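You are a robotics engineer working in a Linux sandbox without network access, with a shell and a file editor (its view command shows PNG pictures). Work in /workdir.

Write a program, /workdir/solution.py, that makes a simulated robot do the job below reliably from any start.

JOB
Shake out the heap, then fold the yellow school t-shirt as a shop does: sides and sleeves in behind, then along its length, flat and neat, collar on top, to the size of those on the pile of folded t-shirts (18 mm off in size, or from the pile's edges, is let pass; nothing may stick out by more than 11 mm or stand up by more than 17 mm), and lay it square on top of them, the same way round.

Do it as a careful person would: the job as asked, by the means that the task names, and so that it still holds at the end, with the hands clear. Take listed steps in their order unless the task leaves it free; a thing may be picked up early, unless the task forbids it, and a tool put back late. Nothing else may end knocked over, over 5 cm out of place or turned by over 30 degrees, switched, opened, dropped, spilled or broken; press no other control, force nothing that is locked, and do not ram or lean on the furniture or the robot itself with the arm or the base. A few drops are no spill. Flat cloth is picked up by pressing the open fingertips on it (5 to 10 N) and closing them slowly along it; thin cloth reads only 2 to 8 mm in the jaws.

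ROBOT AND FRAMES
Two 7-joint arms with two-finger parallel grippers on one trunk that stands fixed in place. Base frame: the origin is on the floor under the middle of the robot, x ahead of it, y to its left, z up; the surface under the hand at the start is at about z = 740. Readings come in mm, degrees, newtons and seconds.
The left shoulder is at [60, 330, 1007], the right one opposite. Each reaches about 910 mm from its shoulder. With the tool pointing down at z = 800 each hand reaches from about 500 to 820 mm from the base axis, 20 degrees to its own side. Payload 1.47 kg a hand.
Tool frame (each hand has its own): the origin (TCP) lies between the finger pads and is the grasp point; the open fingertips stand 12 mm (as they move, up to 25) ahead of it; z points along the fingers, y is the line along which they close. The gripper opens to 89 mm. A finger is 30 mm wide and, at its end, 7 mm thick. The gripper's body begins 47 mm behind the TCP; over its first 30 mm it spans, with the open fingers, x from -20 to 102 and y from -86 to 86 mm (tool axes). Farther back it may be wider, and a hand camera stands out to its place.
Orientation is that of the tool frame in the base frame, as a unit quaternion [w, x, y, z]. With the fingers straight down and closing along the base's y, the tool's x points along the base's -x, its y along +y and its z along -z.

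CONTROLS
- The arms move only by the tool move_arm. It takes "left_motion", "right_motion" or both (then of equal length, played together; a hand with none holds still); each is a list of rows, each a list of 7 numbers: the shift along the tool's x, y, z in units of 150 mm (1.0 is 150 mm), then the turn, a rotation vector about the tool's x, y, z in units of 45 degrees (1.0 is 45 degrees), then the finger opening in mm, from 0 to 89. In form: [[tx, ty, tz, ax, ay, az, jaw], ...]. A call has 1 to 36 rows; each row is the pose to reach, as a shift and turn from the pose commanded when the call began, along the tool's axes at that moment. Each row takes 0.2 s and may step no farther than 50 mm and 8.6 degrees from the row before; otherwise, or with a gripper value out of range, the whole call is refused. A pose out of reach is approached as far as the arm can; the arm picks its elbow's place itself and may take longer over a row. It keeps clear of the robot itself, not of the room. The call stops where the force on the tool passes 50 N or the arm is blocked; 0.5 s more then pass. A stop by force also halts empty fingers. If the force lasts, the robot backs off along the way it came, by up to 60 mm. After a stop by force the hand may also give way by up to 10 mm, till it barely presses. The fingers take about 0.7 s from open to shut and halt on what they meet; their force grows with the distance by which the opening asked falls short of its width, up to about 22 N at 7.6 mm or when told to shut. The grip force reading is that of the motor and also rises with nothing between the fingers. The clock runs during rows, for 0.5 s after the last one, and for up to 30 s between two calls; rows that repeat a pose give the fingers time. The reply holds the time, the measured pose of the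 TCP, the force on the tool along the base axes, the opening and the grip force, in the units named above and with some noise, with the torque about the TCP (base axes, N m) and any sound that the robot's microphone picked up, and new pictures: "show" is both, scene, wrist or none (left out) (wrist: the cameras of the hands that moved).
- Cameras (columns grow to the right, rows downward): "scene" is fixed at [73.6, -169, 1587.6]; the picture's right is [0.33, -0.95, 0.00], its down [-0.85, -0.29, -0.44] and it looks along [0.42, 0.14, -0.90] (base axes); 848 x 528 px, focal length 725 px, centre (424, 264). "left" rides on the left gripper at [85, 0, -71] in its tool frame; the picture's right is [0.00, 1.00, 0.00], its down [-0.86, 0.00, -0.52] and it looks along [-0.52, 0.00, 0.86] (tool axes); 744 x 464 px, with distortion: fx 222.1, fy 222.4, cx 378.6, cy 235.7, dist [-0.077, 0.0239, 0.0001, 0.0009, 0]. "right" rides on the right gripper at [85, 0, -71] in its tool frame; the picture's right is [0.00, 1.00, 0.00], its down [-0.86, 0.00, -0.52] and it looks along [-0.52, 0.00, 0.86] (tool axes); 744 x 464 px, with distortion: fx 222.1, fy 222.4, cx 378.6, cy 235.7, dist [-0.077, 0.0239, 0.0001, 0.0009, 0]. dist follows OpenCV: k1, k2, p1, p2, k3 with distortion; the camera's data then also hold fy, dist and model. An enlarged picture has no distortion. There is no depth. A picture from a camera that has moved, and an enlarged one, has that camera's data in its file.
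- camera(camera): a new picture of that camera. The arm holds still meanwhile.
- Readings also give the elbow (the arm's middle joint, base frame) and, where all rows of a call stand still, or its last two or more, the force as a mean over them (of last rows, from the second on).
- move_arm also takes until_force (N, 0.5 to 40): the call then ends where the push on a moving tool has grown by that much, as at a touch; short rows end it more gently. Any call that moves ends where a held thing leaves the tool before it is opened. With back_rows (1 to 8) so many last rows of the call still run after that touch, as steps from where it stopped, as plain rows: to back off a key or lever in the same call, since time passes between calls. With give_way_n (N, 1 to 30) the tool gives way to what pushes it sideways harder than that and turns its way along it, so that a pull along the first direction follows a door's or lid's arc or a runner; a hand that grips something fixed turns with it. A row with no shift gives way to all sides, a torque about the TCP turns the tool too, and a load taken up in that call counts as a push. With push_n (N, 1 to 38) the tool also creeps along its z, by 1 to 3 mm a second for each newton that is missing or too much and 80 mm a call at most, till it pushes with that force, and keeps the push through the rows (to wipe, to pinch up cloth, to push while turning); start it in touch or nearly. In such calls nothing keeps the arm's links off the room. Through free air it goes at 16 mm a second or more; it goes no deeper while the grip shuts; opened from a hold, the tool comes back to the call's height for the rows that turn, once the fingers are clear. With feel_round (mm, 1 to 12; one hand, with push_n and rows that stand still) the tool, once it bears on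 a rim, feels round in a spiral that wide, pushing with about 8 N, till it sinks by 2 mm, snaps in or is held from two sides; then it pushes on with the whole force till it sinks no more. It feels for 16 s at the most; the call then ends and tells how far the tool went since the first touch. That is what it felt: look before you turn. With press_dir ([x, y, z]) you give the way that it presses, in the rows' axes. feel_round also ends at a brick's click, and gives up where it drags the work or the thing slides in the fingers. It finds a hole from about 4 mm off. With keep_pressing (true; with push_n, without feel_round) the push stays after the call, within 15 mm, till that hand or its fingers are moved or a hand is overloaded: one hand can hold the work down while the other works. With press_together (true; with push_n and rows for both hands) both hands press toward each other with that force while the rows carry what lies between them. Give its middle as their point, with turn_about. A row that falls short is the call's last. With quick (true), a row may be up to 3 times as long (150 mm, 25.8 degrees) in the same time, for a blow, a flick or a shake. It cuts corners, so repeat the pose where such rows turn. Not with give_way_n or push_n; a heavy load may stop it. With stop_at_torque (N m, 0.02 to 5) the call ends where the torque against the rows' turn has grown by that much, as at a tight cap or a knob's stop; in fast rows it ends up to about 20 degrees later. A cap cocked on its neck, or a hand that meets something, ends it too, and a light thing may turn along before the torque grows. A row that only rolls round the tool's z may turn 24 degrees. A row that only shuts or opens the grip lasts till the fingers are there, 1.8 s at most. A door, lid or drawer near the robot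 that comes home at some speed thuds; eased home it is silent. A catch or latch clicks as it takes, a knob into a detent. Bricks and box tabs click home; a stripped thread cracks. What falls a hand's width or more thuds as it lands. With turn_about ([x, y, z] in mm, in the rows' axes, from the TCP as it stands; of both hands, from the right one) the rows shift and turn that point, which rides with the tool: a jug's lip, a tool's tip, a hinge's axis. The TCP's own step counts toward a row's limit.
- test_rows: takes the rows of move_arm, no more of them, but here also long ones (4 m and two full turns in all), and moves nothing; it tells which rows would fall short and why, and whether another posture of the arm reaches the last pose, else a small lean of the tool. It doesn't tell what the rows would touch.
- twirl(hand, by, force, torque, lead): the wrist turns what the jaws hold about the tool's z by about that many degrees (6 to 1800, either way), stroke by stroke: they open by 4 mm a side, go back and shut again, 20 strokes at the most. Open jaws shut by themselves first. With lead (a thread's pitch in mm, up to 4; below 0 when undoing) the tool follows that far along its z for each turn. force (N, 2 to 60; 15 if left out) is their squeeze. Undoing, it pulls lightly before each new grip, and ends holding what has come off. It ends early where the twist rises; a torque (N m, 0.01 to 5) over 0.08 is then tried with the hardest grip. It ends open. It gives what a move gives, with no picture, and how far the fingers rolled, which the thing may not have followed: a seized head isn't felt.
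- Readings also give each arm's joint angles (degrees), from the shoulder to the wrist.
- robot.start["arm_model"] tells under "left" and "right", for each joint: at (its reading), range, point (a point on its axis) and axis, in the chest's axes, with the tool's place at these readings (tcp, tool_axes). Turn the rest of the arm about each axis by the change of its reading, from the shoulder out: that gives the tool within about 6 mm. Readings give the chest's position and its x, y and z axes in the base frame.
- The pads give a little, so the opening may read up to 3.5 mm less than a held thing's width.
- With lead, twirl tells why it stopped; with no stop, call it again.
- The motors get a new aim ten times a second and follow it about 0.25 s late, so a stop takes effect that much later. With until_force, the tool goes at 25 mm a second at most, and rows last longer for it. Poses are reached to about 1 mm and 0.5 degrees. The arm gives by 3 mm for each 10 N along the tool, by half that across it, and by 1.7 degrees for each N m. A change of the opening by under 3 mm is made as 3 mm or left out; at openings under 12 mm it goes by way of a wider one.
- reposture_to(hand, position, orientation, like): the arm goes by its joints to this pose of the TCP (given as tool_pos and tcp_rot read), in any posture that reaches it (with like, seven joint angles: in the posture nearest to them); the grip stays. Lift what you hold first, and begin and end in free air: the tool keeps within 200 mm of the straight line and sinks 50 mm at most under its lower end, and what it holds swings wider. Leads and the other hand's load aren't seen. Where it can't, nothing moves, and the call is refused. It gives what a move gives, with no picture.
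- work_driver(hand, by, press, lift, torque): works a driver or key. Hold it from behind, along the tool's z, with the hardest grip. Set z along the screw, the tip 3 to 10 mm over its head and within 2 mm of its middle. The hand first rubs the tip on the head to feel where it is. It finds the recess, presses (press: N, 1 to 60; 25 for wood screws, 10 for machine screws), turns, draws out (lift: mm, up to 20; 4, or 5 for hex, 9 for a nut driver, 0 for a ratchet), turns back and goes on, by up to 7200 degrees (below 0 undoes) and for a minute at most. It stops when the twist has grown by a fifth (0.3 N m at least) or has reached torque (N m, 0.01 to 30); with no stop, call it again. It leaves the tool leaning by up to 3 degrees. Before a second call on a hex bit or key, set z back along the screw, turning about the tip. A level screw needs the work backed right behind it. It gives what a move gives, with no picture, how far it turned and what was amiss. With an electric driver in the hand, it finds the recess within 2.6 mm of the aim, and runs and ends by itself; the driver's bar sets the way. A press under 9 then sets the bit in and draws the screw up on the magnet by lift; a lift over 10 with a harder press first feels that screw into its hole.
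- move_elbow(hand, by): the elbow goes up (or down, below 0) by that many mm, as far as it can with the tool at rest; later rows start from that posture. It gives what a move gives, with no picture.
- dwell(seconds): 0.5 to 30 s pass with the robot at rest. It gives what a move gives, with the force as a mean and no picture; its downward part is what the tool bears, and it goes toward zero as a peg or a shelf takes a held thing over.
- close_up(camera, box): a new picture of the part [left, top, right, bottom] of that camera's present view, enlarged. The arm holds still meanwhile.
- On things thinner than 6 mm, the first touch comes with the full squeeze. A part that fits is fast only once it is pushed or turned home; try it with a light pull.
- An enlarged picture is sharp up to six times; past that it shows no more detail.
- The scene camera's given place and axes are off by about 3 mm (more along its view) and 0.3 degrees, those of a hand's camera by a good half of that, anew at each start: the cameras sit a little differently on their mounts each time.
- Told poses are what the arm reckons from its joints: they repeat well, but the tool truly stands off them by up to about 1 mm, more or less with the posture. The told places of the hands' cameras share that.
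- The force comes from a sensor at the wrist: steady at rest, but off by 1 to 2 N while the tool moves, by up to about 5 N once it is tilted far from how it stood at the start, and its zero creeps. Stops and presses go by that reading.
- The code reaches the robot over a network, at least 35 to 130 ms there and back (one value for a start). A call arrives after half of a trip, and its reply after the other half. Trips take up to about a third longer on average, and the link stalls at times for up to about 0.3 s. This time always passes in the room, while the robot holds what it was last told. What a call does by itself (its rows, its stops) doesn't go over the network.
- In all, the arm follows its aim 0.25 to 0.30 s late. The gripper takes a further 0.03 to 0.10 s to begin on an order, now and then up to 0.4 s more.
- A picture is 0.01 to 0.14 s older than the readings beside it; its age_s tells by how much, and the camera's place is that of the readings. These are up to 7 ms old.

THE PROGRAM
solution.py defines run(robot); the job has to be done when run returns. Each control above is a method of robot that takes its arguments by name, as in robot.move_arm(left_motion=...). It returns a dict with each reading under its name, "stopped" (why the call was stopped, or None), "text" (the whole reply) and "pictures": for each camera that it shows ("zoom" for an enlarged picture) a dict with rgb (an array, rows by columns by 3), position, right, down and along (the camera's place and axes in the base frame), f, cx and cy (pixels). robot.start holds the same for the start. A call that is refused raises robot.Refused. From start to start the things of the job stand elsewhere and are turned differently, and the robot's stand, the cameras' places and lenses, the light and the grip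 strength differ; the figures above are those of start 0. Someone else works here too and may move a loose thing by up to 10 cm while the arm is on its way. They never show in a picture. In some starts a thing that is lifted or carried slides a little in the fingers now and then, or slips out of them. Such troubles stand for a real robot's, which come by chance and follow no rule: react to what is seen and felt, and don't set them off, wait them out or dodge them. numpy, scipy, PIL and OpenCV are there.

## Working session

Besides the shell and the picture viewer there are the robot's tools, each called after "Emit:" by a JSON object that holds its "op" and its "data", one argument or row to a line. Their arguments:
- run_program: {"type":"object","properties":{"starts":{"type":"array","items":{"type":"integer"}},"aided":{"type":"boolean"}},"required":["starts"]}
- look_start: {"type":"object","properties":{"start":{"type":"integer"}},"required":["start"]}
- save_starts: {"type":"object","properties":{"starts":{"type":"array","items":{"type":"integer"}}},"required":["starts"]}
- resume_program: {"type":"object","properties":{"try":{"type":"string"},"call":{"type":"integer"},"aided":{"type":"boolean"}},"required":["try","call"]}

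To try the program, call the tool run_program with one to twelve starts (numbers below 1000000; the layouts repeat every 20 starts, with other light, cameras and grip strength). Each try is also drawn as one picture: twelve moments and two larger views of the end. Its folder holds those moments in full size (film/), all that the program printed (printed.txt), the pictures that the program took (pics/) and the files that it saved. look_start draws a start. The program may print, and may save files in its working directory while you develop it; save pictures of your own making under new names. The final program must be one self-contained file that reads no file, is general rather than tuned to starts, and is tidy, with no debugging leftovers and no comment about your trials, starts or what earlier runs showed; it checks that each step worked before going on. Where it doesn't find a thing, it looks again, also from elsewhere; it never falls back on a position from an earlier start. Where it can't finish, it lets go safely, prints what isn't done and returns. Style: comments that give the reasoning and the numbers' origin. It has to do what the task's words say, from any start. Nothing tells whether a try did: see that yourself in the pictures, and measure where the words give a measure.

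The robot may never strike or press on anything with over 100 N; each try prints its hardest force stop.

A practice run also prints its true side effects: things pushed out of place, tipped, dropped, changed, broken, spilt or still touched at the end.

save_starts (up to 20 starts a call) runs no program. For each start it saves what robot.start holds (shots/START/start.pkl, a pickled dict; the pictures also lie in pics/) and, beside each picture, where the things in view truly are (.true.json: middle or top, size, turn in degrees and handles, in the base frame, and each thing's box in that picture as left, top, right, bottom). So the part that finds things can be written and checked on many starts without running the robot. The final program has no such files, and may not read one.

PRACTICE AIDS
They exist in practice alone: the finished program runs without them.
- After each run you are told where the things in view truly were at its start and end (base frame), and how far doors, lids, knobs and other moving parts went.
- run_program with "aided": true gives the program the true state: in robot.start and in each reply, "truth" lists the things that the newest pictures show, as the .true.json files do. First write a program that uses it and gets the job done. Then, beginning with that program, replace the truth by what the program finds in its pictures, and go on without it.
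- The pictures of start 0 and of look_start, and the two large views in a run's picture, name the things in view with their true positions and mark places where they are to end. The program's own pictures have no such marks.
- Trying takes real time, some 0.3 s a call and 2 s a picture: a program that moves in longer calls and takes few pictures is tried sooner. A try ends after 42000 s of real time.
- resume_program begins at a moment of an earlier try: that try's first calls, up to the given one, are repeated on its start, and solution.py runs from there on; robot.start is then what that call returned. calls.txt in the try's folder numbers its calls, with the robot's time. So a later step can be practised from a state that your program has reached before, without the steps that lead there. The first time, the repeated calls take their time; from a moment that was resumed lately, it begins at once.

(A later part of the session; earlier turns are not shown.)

View /workdir/view/scenes0.png

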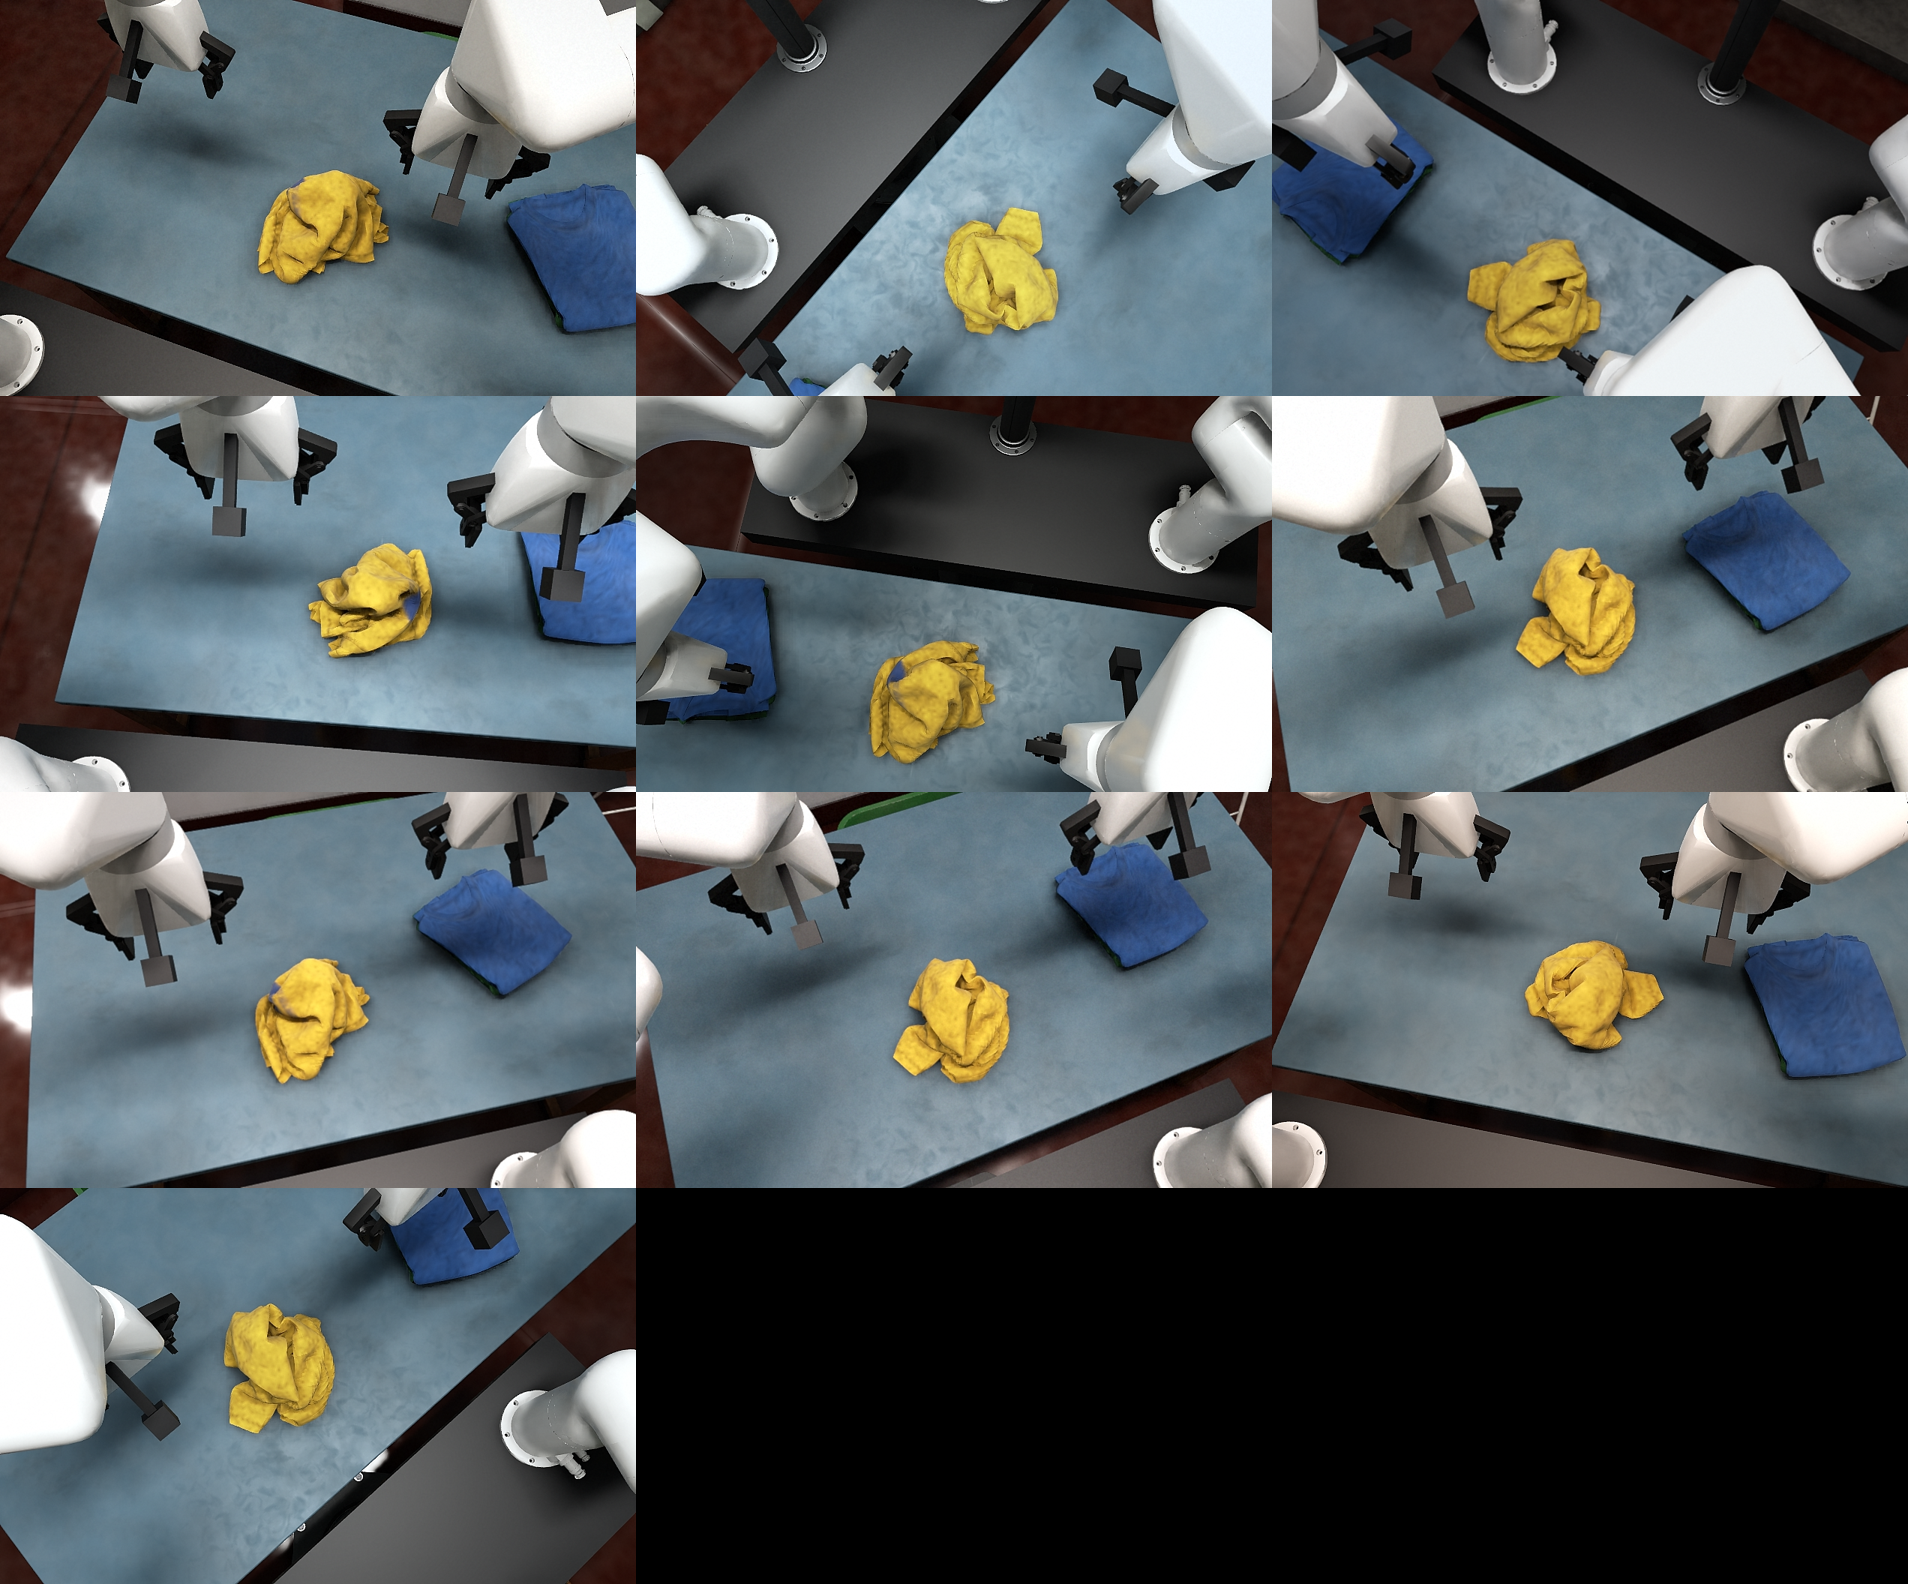

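View /workdir/view/scenes1.png

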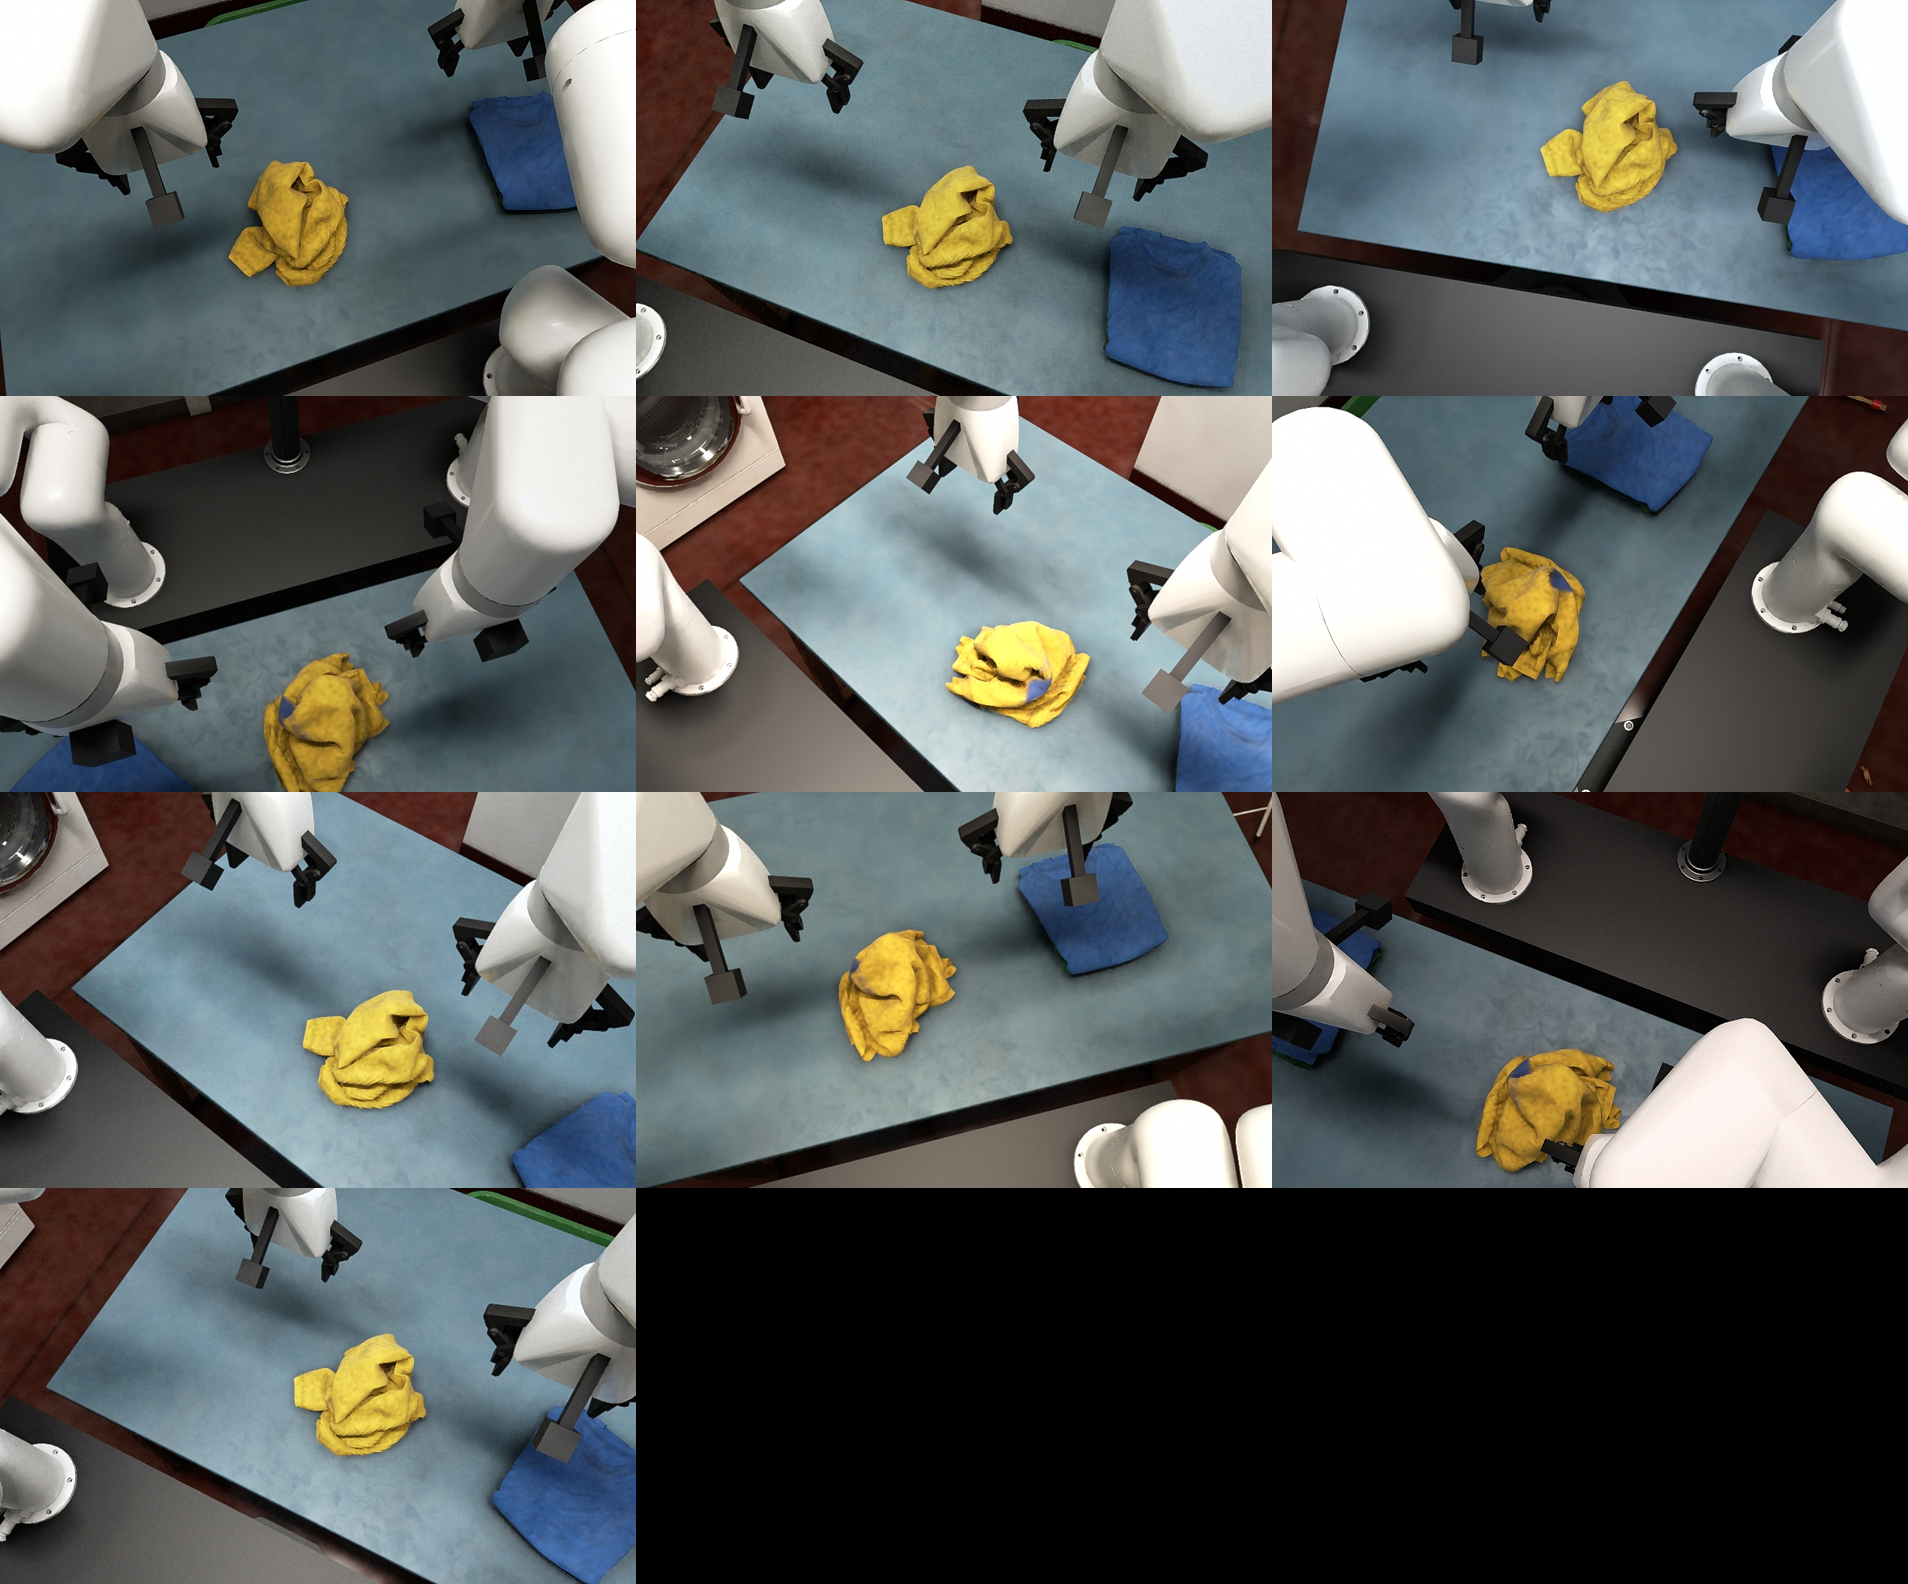

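```bash
cd /workdir; mkdir -p dev; cat > dev/vis.py <<'EOF'
import numpy as np, cv2, pickle, json
def project(pic, P):
    P=np.asarray(P,float); d=P-np.asarray(pic['position'])
    z=d@np.asarray(pic['along']); zz=np.where(z>1,z,1)
    x=d@np.asarray(pic['right'])/zz; y=d@np.asarray(pic['down'])/zz
    ok=z>1
    if pic.get('dist') is not None:
        k1,k2,p1,p2,k3=pic['dist']; r2=x*x+y*y
        ok&=r2<6
        g=1+k1*r2+k2*r2**2+k3*r2**3
        x,y=x*g+2*p1*x*y+p2*(r2+2*x*x), y*g+p1*(r2+2*y*y)+2*p2*x*y
    u=pic['cx']+pic['f']*x; v=pic['cy']+pic.get('fy',pic['f'])*y
    return np.where(ok,u,-1e4),np.where(ok,v,-1e4)
def ortho(pic,z=740,x0=100,x1=1100,y0=-950,y1=600,s=2):
    xs=np.arange(x1,x0,-s); ys=np.arange(y1,y0,-s)
    X,Y=np.meshgrid(xs,ys,indexing='ij')
    u,v=project(pic,np.stack([X,Y,np.full(X.shape,z)],-1))
    return cv2.remap(pic['rgb'],u.astype('f4'),v.astype('f4'),cv2.INTER_LINEAR)
def grid(im,x1=1100,y1=600,s=2,step=100):
    im=im.copy()
    for x in range(int(x1//step*step),int(x1-im.shape[0]*s),-step):
        r=int((x1-x)/s); im[r,::4]=255; cv2.putText(im,str(x),(0,r),0,.35,(255,255,255))
    for y in range(int(y1//step*step),int(y1-im.shape[1]*s),-step):
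        c=int((y1-y)/s); im[::4,c]=255; cv2.putText(im,str(y),(c,10),0,.35,(255,255,255))
    return im
def load(png):
    d=json.load(open(png[:-4]+'.json')); d['rgb']=cv2.imread(png)[...,::-1].copy(); return d
def save(p,im): cv2.imwrite(p,np.ascontiguousarray(im[...,::-1]))
EOF
python3 -c "
import sys; sys.path.insert(0,'dev')
from vis import *
ims=[]
for i in (0,10):
    s=pickle.load(open(f'shots/{i}/start.pkl','rb'))
    ims.append(np.hstack([grid(ortho(s['pictures'][c])) for c in ('scene','right')]))
save('view/o.png',np.vstack(ims))
for i in range(20):
    s=pickle.load(open(f'shots/{i}/start.pkl','rb'))
    p=s['pictures']['scene']
    print(i,p['position'],p['along'],p['f'],p['rgb'].shape,s['pictures']['left']['f'],s['pictures']['left']['rgb'].shape,s['left_tool_pos'],s['right_tool_pos'],s['left_tcp_rot'],s['chest position'])
"
```

```text
0 [  73.6 -169.  1587.6] [ 0.4203  0.1449 -0.8957] 725.3 (528, 848, 3) 222.1 (464, 744, 3) [440.3, 142.3, 1035.8] [408.6, -217.3, 1044.3] [0.0, 0.0, 1.0, 0.0] [-0.1, -0.1, 1007.1]
1 [ 347.3 -112.5 1663.4] [-0.077  0.09  -0.993] 725.3 (528, 848, 3) 222.1 (464, 744, 3) [445.2, 126.9, 1043.8] [364.5, -284.8, 1094.0] [0.0, 0.0, 1.0, 0.0] [0.1, -0.1, 1007.0]
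2 [ 447.4   60.8 1630.4] [-0.2506 -0.1588 -0.955 ] 725.3 (528, 848, 3) 222.1 (464, 744, 3) [447.6, 115.4, 1023.1] [388.0, -251.1, 1106.6] [0.0, 0.001, 1.0, 0.0] [-0.0, 0.0, 1006.9]
3 [  63.4  -12.4 1598.7] [ 0.3806  0.029  -0.9243] 725.3 (528, 848, 3) 222.1 (464, 744, 3) [382.5, 83.2, 1109.9] [342.3, -190.2, 1115.3] [0.0, 0.0, 1.0, 0.0] [-0.1, -0.0, 1007.0]
4 [ 425.1  -35.7 1674.6] [-0.2206 -0.0337 -0.9748] 725.3 (528, 848, 3) 222.1 (464, 744, 3) [444.6, 128.8, 1049.8] [422.5, -325.7, 1046.2] [0.001, 0.0, 1.0, 0.0] [-0.0, -0.1, 1006.7]
5 [  71.3   43.2 1586.9] [ 0.4055 -0.1621 -0.8996] 725.3 (528, 848, 3) 222.1 (464, 744, 3) [384.8, 75.2, 1091.6] [384.4, -256.4, 1095.3] [0.0, -0.001, 1.0, 0.0] [-0.1, 0.1, 1007.0]
6 [  27.6    2.3 1615. ] [ 0.4497 -0.0967 -0.8879] 725.3 (528, 848, 3) 222.1 (464, 744, 3) [380.4, 93.2, 1112.8] [413.8, -264.9, 1115.7] [0.0, 0.0, 1.0, 0.0] [0.0, -0.1, 1007.2]
7 [ 117.9   48.1 1622.6] [ 0.3763 -0.1501 -0.9143] 723.8 (528, 848, 3) 222.1 (464, 744, 3) [514.9, 82.8, 1063.3] [422.4, -279.2, 1117.3] [0.0, 0.0, 1.0, 0.0] [-0.0, -0.2, 1007.0]
8 [  84.8 -114.9 1588.8] [ 0.3695  0.0687 -0.9267] 725.3 (528, 848, 3) 222.1 (464, 744, 3) [445.7, 123.6, 1015.4] [418.0, -198.6, 1042.8] [-0.001, 0.0, 1.0, 0.0] [-0.0, 0.0, 1006.9]
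9 [ 214.5   12.2 1623.8] [ 0.1539 -0.1358 -0.9787] 725.3 (528, 848, 3) 222.1 (464, 744, 3) [456.8, 75.3, 1043.6] [383.7, -258.4, 1092.2] [0.001, 0.001, 1.0, 0.0] [0.0, -0.1, 1007.0]
10 [  79.    -7.7 1617.5] [ 0.3923 -0.1368 -0.9096] 725.3 (528, 848, 3) 222.1 (464, 744, 3) [387.4, 55.7, 1106.3] [444.0, -353.3, 1058.1] [0.001, 0.0, 1.0, -0.001] [-0.1, 0.1, 1007.0]
11 [  68.5 -209.9 1603.1] [ 0.4245  0.1622 -0.8908] 725.3 (528, 848, 3) 222.1 (464, 744, 3) [380.2, 91.4, 1106.0] [389.0, -251.3, 1111.9] [-0.001, -0.001, 1.0, 0.0] [0.0, -0.3, 1007.1]
12 [ 238.4  -70.5 1642.7] [ 0.1107  0.0181 -0.9937] 725.3 (528, 848, 3) 222.1 (464, 744, 3) [507.7, 80.9, 1050.3] [402.4, -228.8, 1063.8] [0.0, 0.0, 1.0, 0.0] [-0.1, -0.2, 1006.9]
13 [ 510.5 -121.3 1616.9] [-0.3433  0.1013 -0.9337] 725.3 (528, 848, 3) 222.1 (464, 744, 3) [385.4, 70.6, 1057.4] [385.8, -256.7, 1116.1] [0.0, 0.0, 1.0, 0.0] [-0.2, -0.1, 1006.9]
14 [  69.9 -241.6 1586.2] [ 0.3816  0.3493 -0.8558] 725.3 (528, 848, 3) 222.1 (464, 744, 3) [456.4, 75.2, 1045.2] [382.1, -258.8, 1109.9] [-0.001, 0.0, 1.0, 0.0] [0.0, -0.1, 1007.0]
15 [ 176.6  108.1 1580.9] [ 0.1886 -0.3038 -0.9339] 725.3 (528, 848, 3) 222.1 (464, 744, 3) [388.8, 45.9, 1063.7] [401.9, -229.3, 1068.4] [0.0, 0.0, 1.0, 0.0] [-0.0, -0.0, 1007.1]
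16 [  70.9 -224.8 1576.5] [ 0.4071  0.3058 -0.8607] 725.3 (528, 848, 3) 222.1 (464, 744, 3) [384.2, 77.3, 1101.2] [404.8, -224.2, 1088.9] [0.0, 0.0, 1.0, 0.0] [-0.0, -0.1, 1006.9]
17 [  83.7  -80.7 1617.2] [ 0.3376 -0.0831 -0.9376] 725.3 (528, 848, 3) 222.1 (464, 744, 3) [385.3, 70.5, 1092.4] [390.1, -249.0, 1116.5] [0.0, 0.0, 1.0, 0.0] [0.1, 0.0, 1007.1]
18 [ 464.6   13.7 1606.3] [-0.2868 -0.1167 -0.9509] 725.3 (528, 848, 3) 222.1 (464, 744, 3) [459.6, 52.9, 1022.6] [410.1, -277.1, 1031.0] [0.0, 0.0, 1.0, -0.001] [0.1, -0.1, 1007.1]
19 [ 110.3 -148.3 1608.4] [ 0.325   0.1577 -0.9325] 725.3 (528, 848, 3) 222.1 (464, 744, 3) [459.0, 59.3, 1020.9] [381.7, -261.4, 1117.1] [0.0, 0.0, 1.0, 0.0] [-0.1, -0.0, 1006.8]
```

View /workdir/view/o.png

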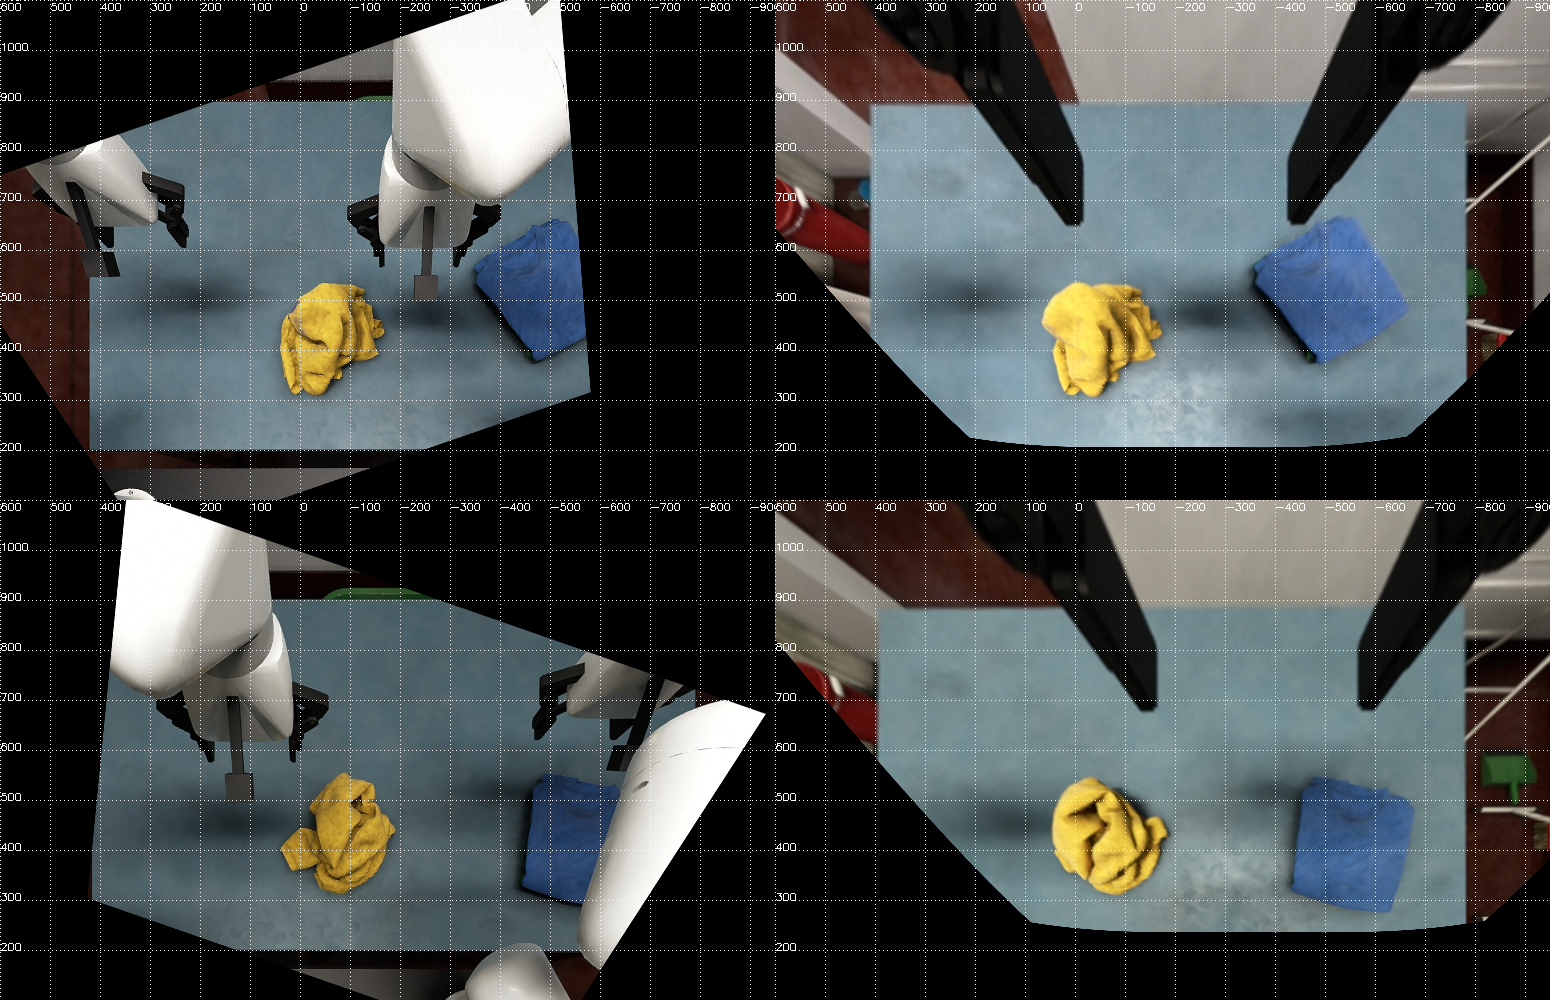

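```bash
cd /workdir; cat > dev/base.py <<'EOF'
import numpy as np, cv2, time, os, pickle
from scipy.spatial.transform import Rotation as Rot
HANDS=("left","right")
DOWN=np.diag([-1.,1.,-1.])
def rz(a): return Rot.from_euler('z',a,degrees=True).as_matrix()
def ry(a): return Rot.from_euler('y',a,degrees=True).as_matrix()
def rx(a): return Rot.from_euler('x',a,degrees=True).as_matrix()
def down(yaw=0.): return rz(yaw)@DOWN
class Arms:
    def __init__(s,robot):
        s.robot=robot; s.last=robot.start
        s.jaw={h:(89. if robot.start[h+'_opening']>80 else (0. if robot.start[h+'_opening']<15 else robot.start[h+'_opening'])) for h in HANDS}
    def pos(s,h): return np.array(s.last[h+'_tool_pos'],float)
    def rot(s,h):
        w,x,y,z=s.last[h+'_tcp_rot']; return Rot.from_quat([x,y,z,w]).as_matrix()
    def take(s,r):
        if 'left_tool_pos' in r: s.last=r
        return r
    def play(s,poses,**kw):
        n=len(next(iter(poses.values())))
        for i in range(0,n,36):
            args={}
            for h,L in poses.items():
                p0,R0=s.pos(h),s.rot(h)
                args[h+'_motion']=[[*(R0.T@(np.asarray(p)-p0)/150),*(Rot.from_matrix(R0.T@R).as_rotvec(degrees=True)/45),float(j)] for p,R,j in L[i:i+36]]
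                args[h+'_motion']=[[float(v) for v in r] for r in args[h+'_motion']]
                s.jaw[h]=L[i:i+36][-1][2]
            t=time.time()
            r=s.take(s.robot.move_arm(**args,**kw))
            print('move',n,'clock',r['clock'],'real %.1f'%(time.time()-t),r['stopped'],{h:(r[h+'_tool_pos'],r[h+'_opening'],r[h+'_contact_force']) for h in poses})
            if r['stopped']: break
        return r
    def go(s,left=None,right=None,step=45.,turn=8.,hold=0,**kw):
        """each: list of (pos,R,jaw) waypoints; None keeps"""
        ways={h:(w if isinstance(w,list) else [w]) for h,w in (('left',left),('right',right)) if w is not None}
        cur={h:(s.pos(h),s.rot(h),s.jaw[h]) for h in ways}
        out={h:[] for h in ways}
        for k in range(max(len(w) for w in ways.values())):
            nxt={}
            for h,w in ways.items():
                g=w[min(k,len(w)-1)]; g=tuple(g)+(None,)*(3-len(g))
                nxt[h]=tuple(c if v is None else (np.asarray(v,float)) for c,v in zip(cur[h],g))
            rv={h:Rot.from_matrix(cur[h][1].T@nxt[h][1]).as_rotvec() for h in ways}
            n=max(1,max(int(np.ceil(max(np.linalg.norm(nxt[h][0]-cur[h][0])/step,np.degrees(np.linalg.norm(rv[h]))/turn))) for h in ways))
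            for h in ways:
                for i in range(1,n+1):
                    t=i/n
                    out[h].append((cur[h][0]+t*(nxt[h][0]-cur[h][0]),cur[h][1]@Rot.from_rotvec(rv[h]*t).as_matrix(),float(cur[h][2]+t*(nxt[h][2]-cur[h][2]))))
            cur=nxt
        for h in out: out[h]+=[out[h][-1]]*hold
        return s.play(out,**kw)
EOF
cat > dev/e1.py <<'EOF'
def run(robot):
    print(os.getcwd(), os.listdir('.'), os.cpu_count())
    A=Arms(robot)
    print(robot.start.get('truth'))
    t=time.time()
    r=robot.close_up(camera='scene',box=[330,210,530,390]); print(r.keys(), time.time()-t)
    r=robot.close_up(camera='scene',box=[648,230,848,450])
    A.go(left=([400,400,1100],down()),right=([420,-50,950],down()))
    A.go(right=([420,-50,830],down()),step=30)
    A.go(right=([420,-50,810],down()),step=10)
    A.go(right=(None,None,0),hold=3,show='both')
    r=A.go(right=([450,-50,1300],down()),step=45,hold=3,show='both')
    print(r['text']); print(r.get('truth'))
    r=A.go(left=([450,330,1000],rx(-90)@down()),show='both')
    print(r['text'])
EOF
cat dev/base.py dev/e1.py > solution.py
```

```text
(no output)
```

Emit:
{"op": "run_program", "data": {
  "starts": [0],
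  "aided": true
}}

```text
start 0: the program ran to its end; ended at 16 s after 8 calls; force stops 0; side effects: school tee is still touched; picture: runs/002_start0/film.png
truly, at the start (base frame, mm): yellow school t-shirt middle [419.0, -60.0, 775.0], its own corners (two of the hem, then the upper outer ends) [[338.0, -55.0, 742.0], [414.0, -37.0, 741.0], [436.0, -158.0, 741.0], [358.0, 13.0, 743.0]], the middle of its top edge [510.0, -113.0, 741.0], 17% lying open; folded blue t-shirt middle [505.0, -482.0, 771.0], turned -57.0 degrees; folded green t-shirt middle [513.0, -484.0, 750.0], turned -60.0 degrees
truly, at the end (base frame, mm): yellow school t-shirt middle [455.0, -50.0, 1169.0], its own corners (two of the hem, then the upper outer ends) [[408.0, -88.0, 1037.0], [445.0, -42.0, 1146.0], [495.0, -71.0, 1074.0], [426.0, -17.0, 1012.0]], the middle of its top edge [543.0, -61.0, 1121.0], 12% lying open
1, 0.3])}
move 5 clock 5.2 real 43.5 None {'right': ([419.9, -49.6, 829.5], 88.8, [0.2, 0.0, 0.1])}
move 2 clock 6.3 real 37.9 None {'right': ([420.5, -50.4, 810.3], 88.8, [0.1, 0.3, 0.4])}
move 4 clock 9.5 real 115.7 None {'right': ([420.3, -50.4, 810.3], 14.8, [0.1, -0.5, 0.8])}
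move 14 clock 12.6 real 113.1 None {'right': ([448.1, -49.5, 1268.8], 14.4, [-0.1, 0.1, -0.5])}
clock: 12.6
left_tool_pos: [401.0, 398.4, 1099.8]
left_tcp_rot: [0.0, 0.0, 1.0, 0.0]
left_contact_force: [-0.2, -0.1, 0.4]
left_torque: [0.02, -0.03, 0.0]
left_opening: 88.8
left_grasp_force: 0.0
left_joint angles: [32.2, -30.8, -31.7, 118.6, -15.6, 88.4, -175.2]
left_elbow: [-19.8, 412.7, 1282.0]
right_tool_pos: [448.1, -49.5, 1268.8]
right_tcp_rot: [0.002, 0.002, 1.0, 0.001]
right_contact_force: [-0.1, 0.1, -0.5]
right_torque: [0.03, -0.01, 0.02]
right_opening: 14.4
right_grasp_force: 21.6
right_joint angles: [50.0, 31.7, -51.7, 22.2, 33.6, 131.5, -153.1]
right_elbow: [208.1, -216.9, 1238.9]
right hand out of reach, approached as far as the arm can: row 11 (row 11: the arm is stretched; short by 32.0 mm and 0.0 degrees)
right joints allow a turn about the tool's z of: [330.0, -20.0]
chest position: [-0.1, -0.1, 1007.1]
chest axes: [[1.0, 0.0, 0.0], [0.0, 1.0, 0.0], [0.0, 0.0, 1.0]]
[{'name': 'yellow school t-shirt', 'centre': [455.0, -50.0, 1169.0], 'corners': [[516.0, 21.0, 1101.0], [370.0, -1.0, 1075.0], [360.0, -93.0, 1112.0], [557.0, -72.0, 1127.0]], 'top_z': 1303.0, 'own_corners': [[407.0, -90.0, 1037.0], [446.0, -43.0, 1147.0], [496.0, -72.0, 1074.0], [429.0, -21.0, 1012.0]], 'lies_open': 0.12, 'neck': [544.0, -61.0, 1122.0]}]
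move 12 clock 16.4 real 120.4 None {'left': ([449.4, 332.4, 1000.2], 88.8, [-0.3, -1.2, 2.0])}
clock: 16.4
left_tool_pos: [449.4, 332.4, 1000.2]
left_tcp_rot: [0.001, -0.001, -0.706, 0.708]
left_contact_force: [-0.3, -1.2, 2.0]
left_torque: [0.32, 0.03, 0.07]
left_opening: 88.8
left_grasp_force: 0.0
left_joint angles: [73.2, -96.5, -89.5, 127.0, -6.3, 70.1, -175.5]
left_elbow: [26.1, 623.9, 973.9]
right_tool_pos: [448.1, -49.4, 1269.0]
right_tcp_rot: [0.002, 0.002, 1.0, 0.001]
right_contact_force: [-0.2, 0.2, -0.5]
right_torque: [0.04, -0.03, 0.01]
right_opening: 14.4
right_grasp_force: 21.6
right_joint angles: [49.6, 31.3, -49.3, 22.4, 31.7, 131.2, -152.8]
right_elbow: [207.9, -218.1, 1239.9]
left joints allow a turn about the tool's z of: [10.0, -360.0]
chest position: [-0.1, -0.1, 1007.1]
chest axes: [[1.0, 0.0, 0.0], [0.0, 1.0, 0.0], [0.0, 0.0, 1.0]]
```

View /workdir/runs/002_start0/film.png

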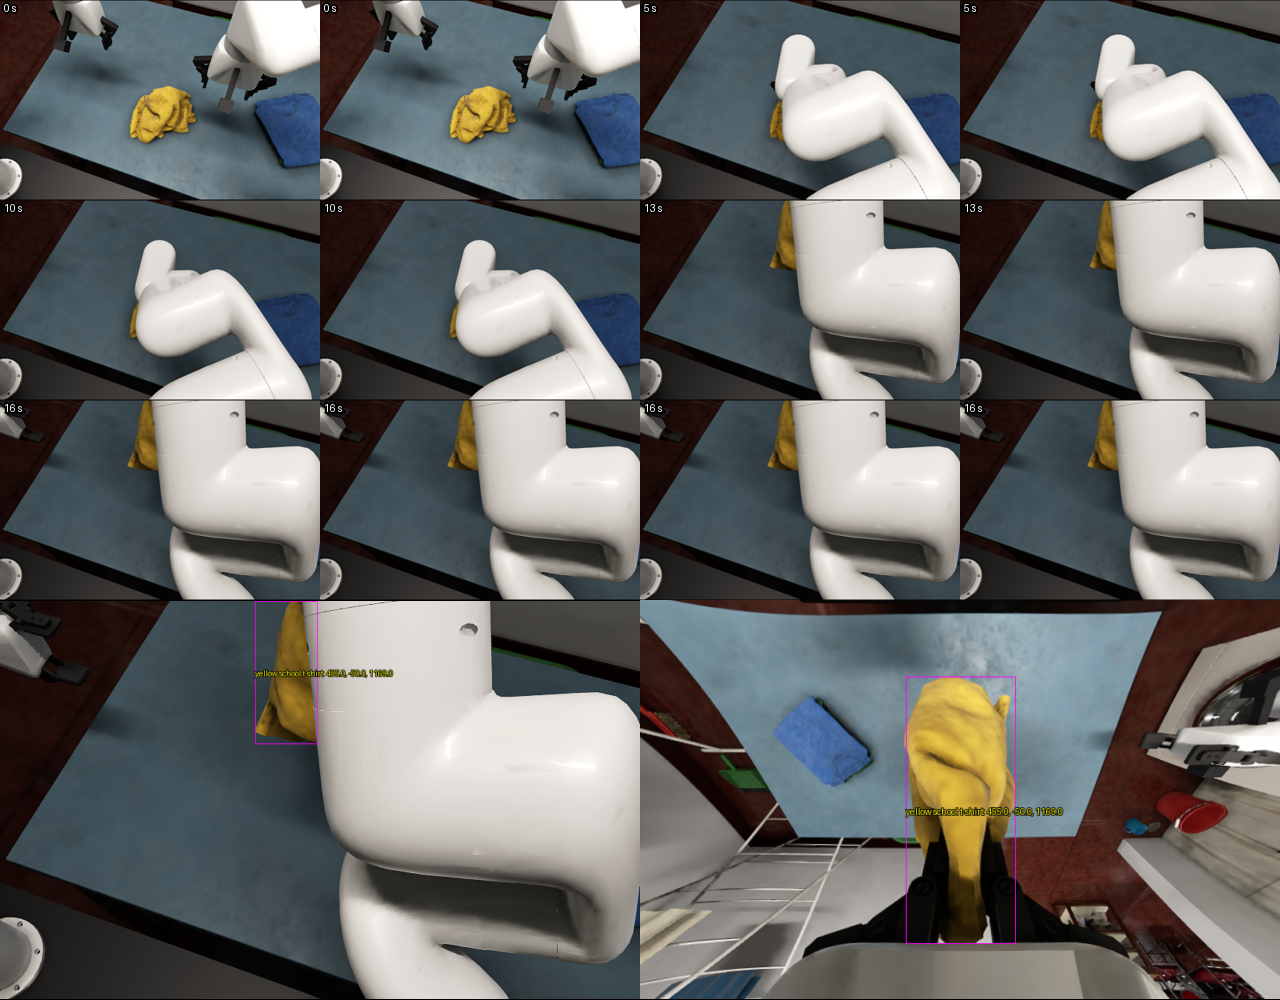

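View /workdir/view/o.png

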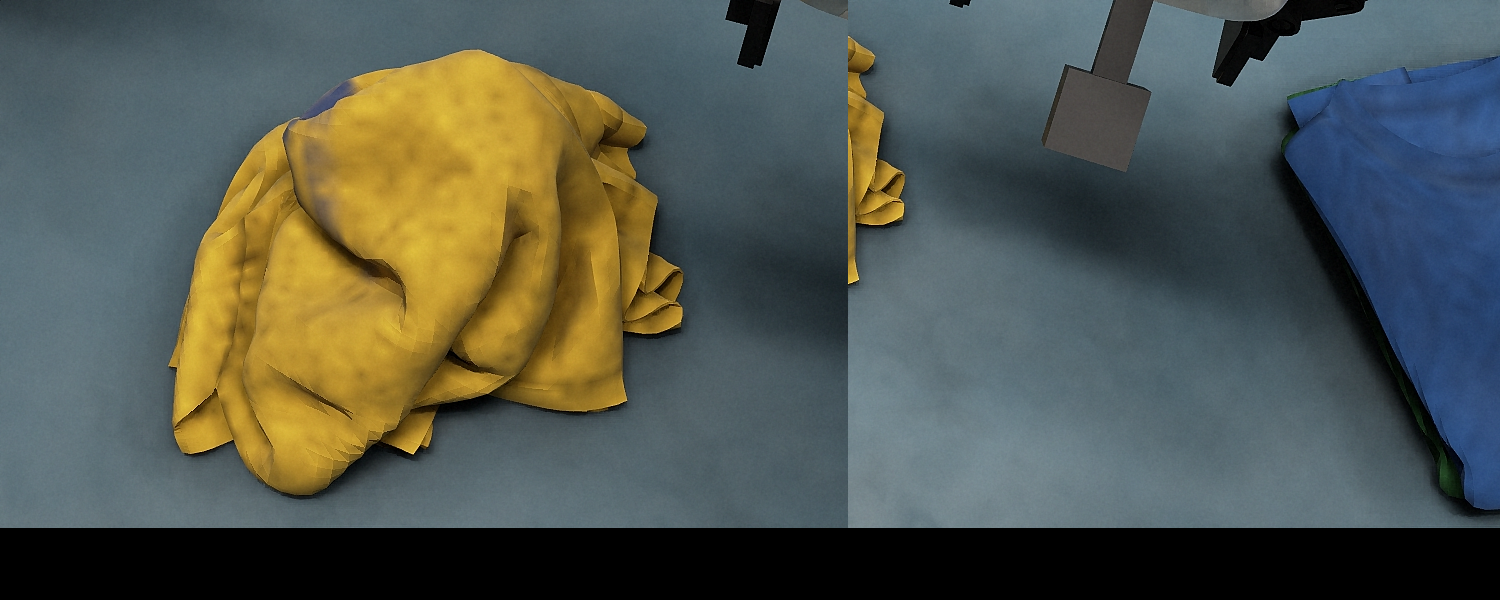

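```bash
cd /workdir; cat > dev/e2.py <<'EOF'
def run(robot):
    print('T0',time.time())
    A=Arms(robot)
    T={t['name']:t for t in robot.start['truth']}
    c=T['folded blue t-shirt']['centre']; h=T['yellow school t-shirt']['centre']
    A.go(left=([500,300,790],down(90),40),right=([c[0]-30,c[1],1050],down(0)),step=140,turn=24,quick=True)
    r=robot.camera(camera='right')
    r=robot.close_up(camera='right',box=[250,30,510,260])
    r=robot.camera(camera='scene')
    r=A.go(left=([500,300,755],),step=5,until_force=4)
    print(r['text'][:400])
    p,R=A.pos('left'),A.rot('left')
    r=A.play({'left':[(p,R,40),(p,R,30),(p,R,20),(p,R,10),(p,R,0),(p,R,0)]},push_n=7)
    print('T1',time.time())
    A.go(left=[([500,300,900],None,89),([h[0],h[1],950],)],step=140,quick=True)
    A.go(left=([h[0],h[1],820],),step=140,quick=True)
    print('T2',time.time())
EOF
cat dev/base.py dev/e2.py > solution.py
```

```text
(no output)
```

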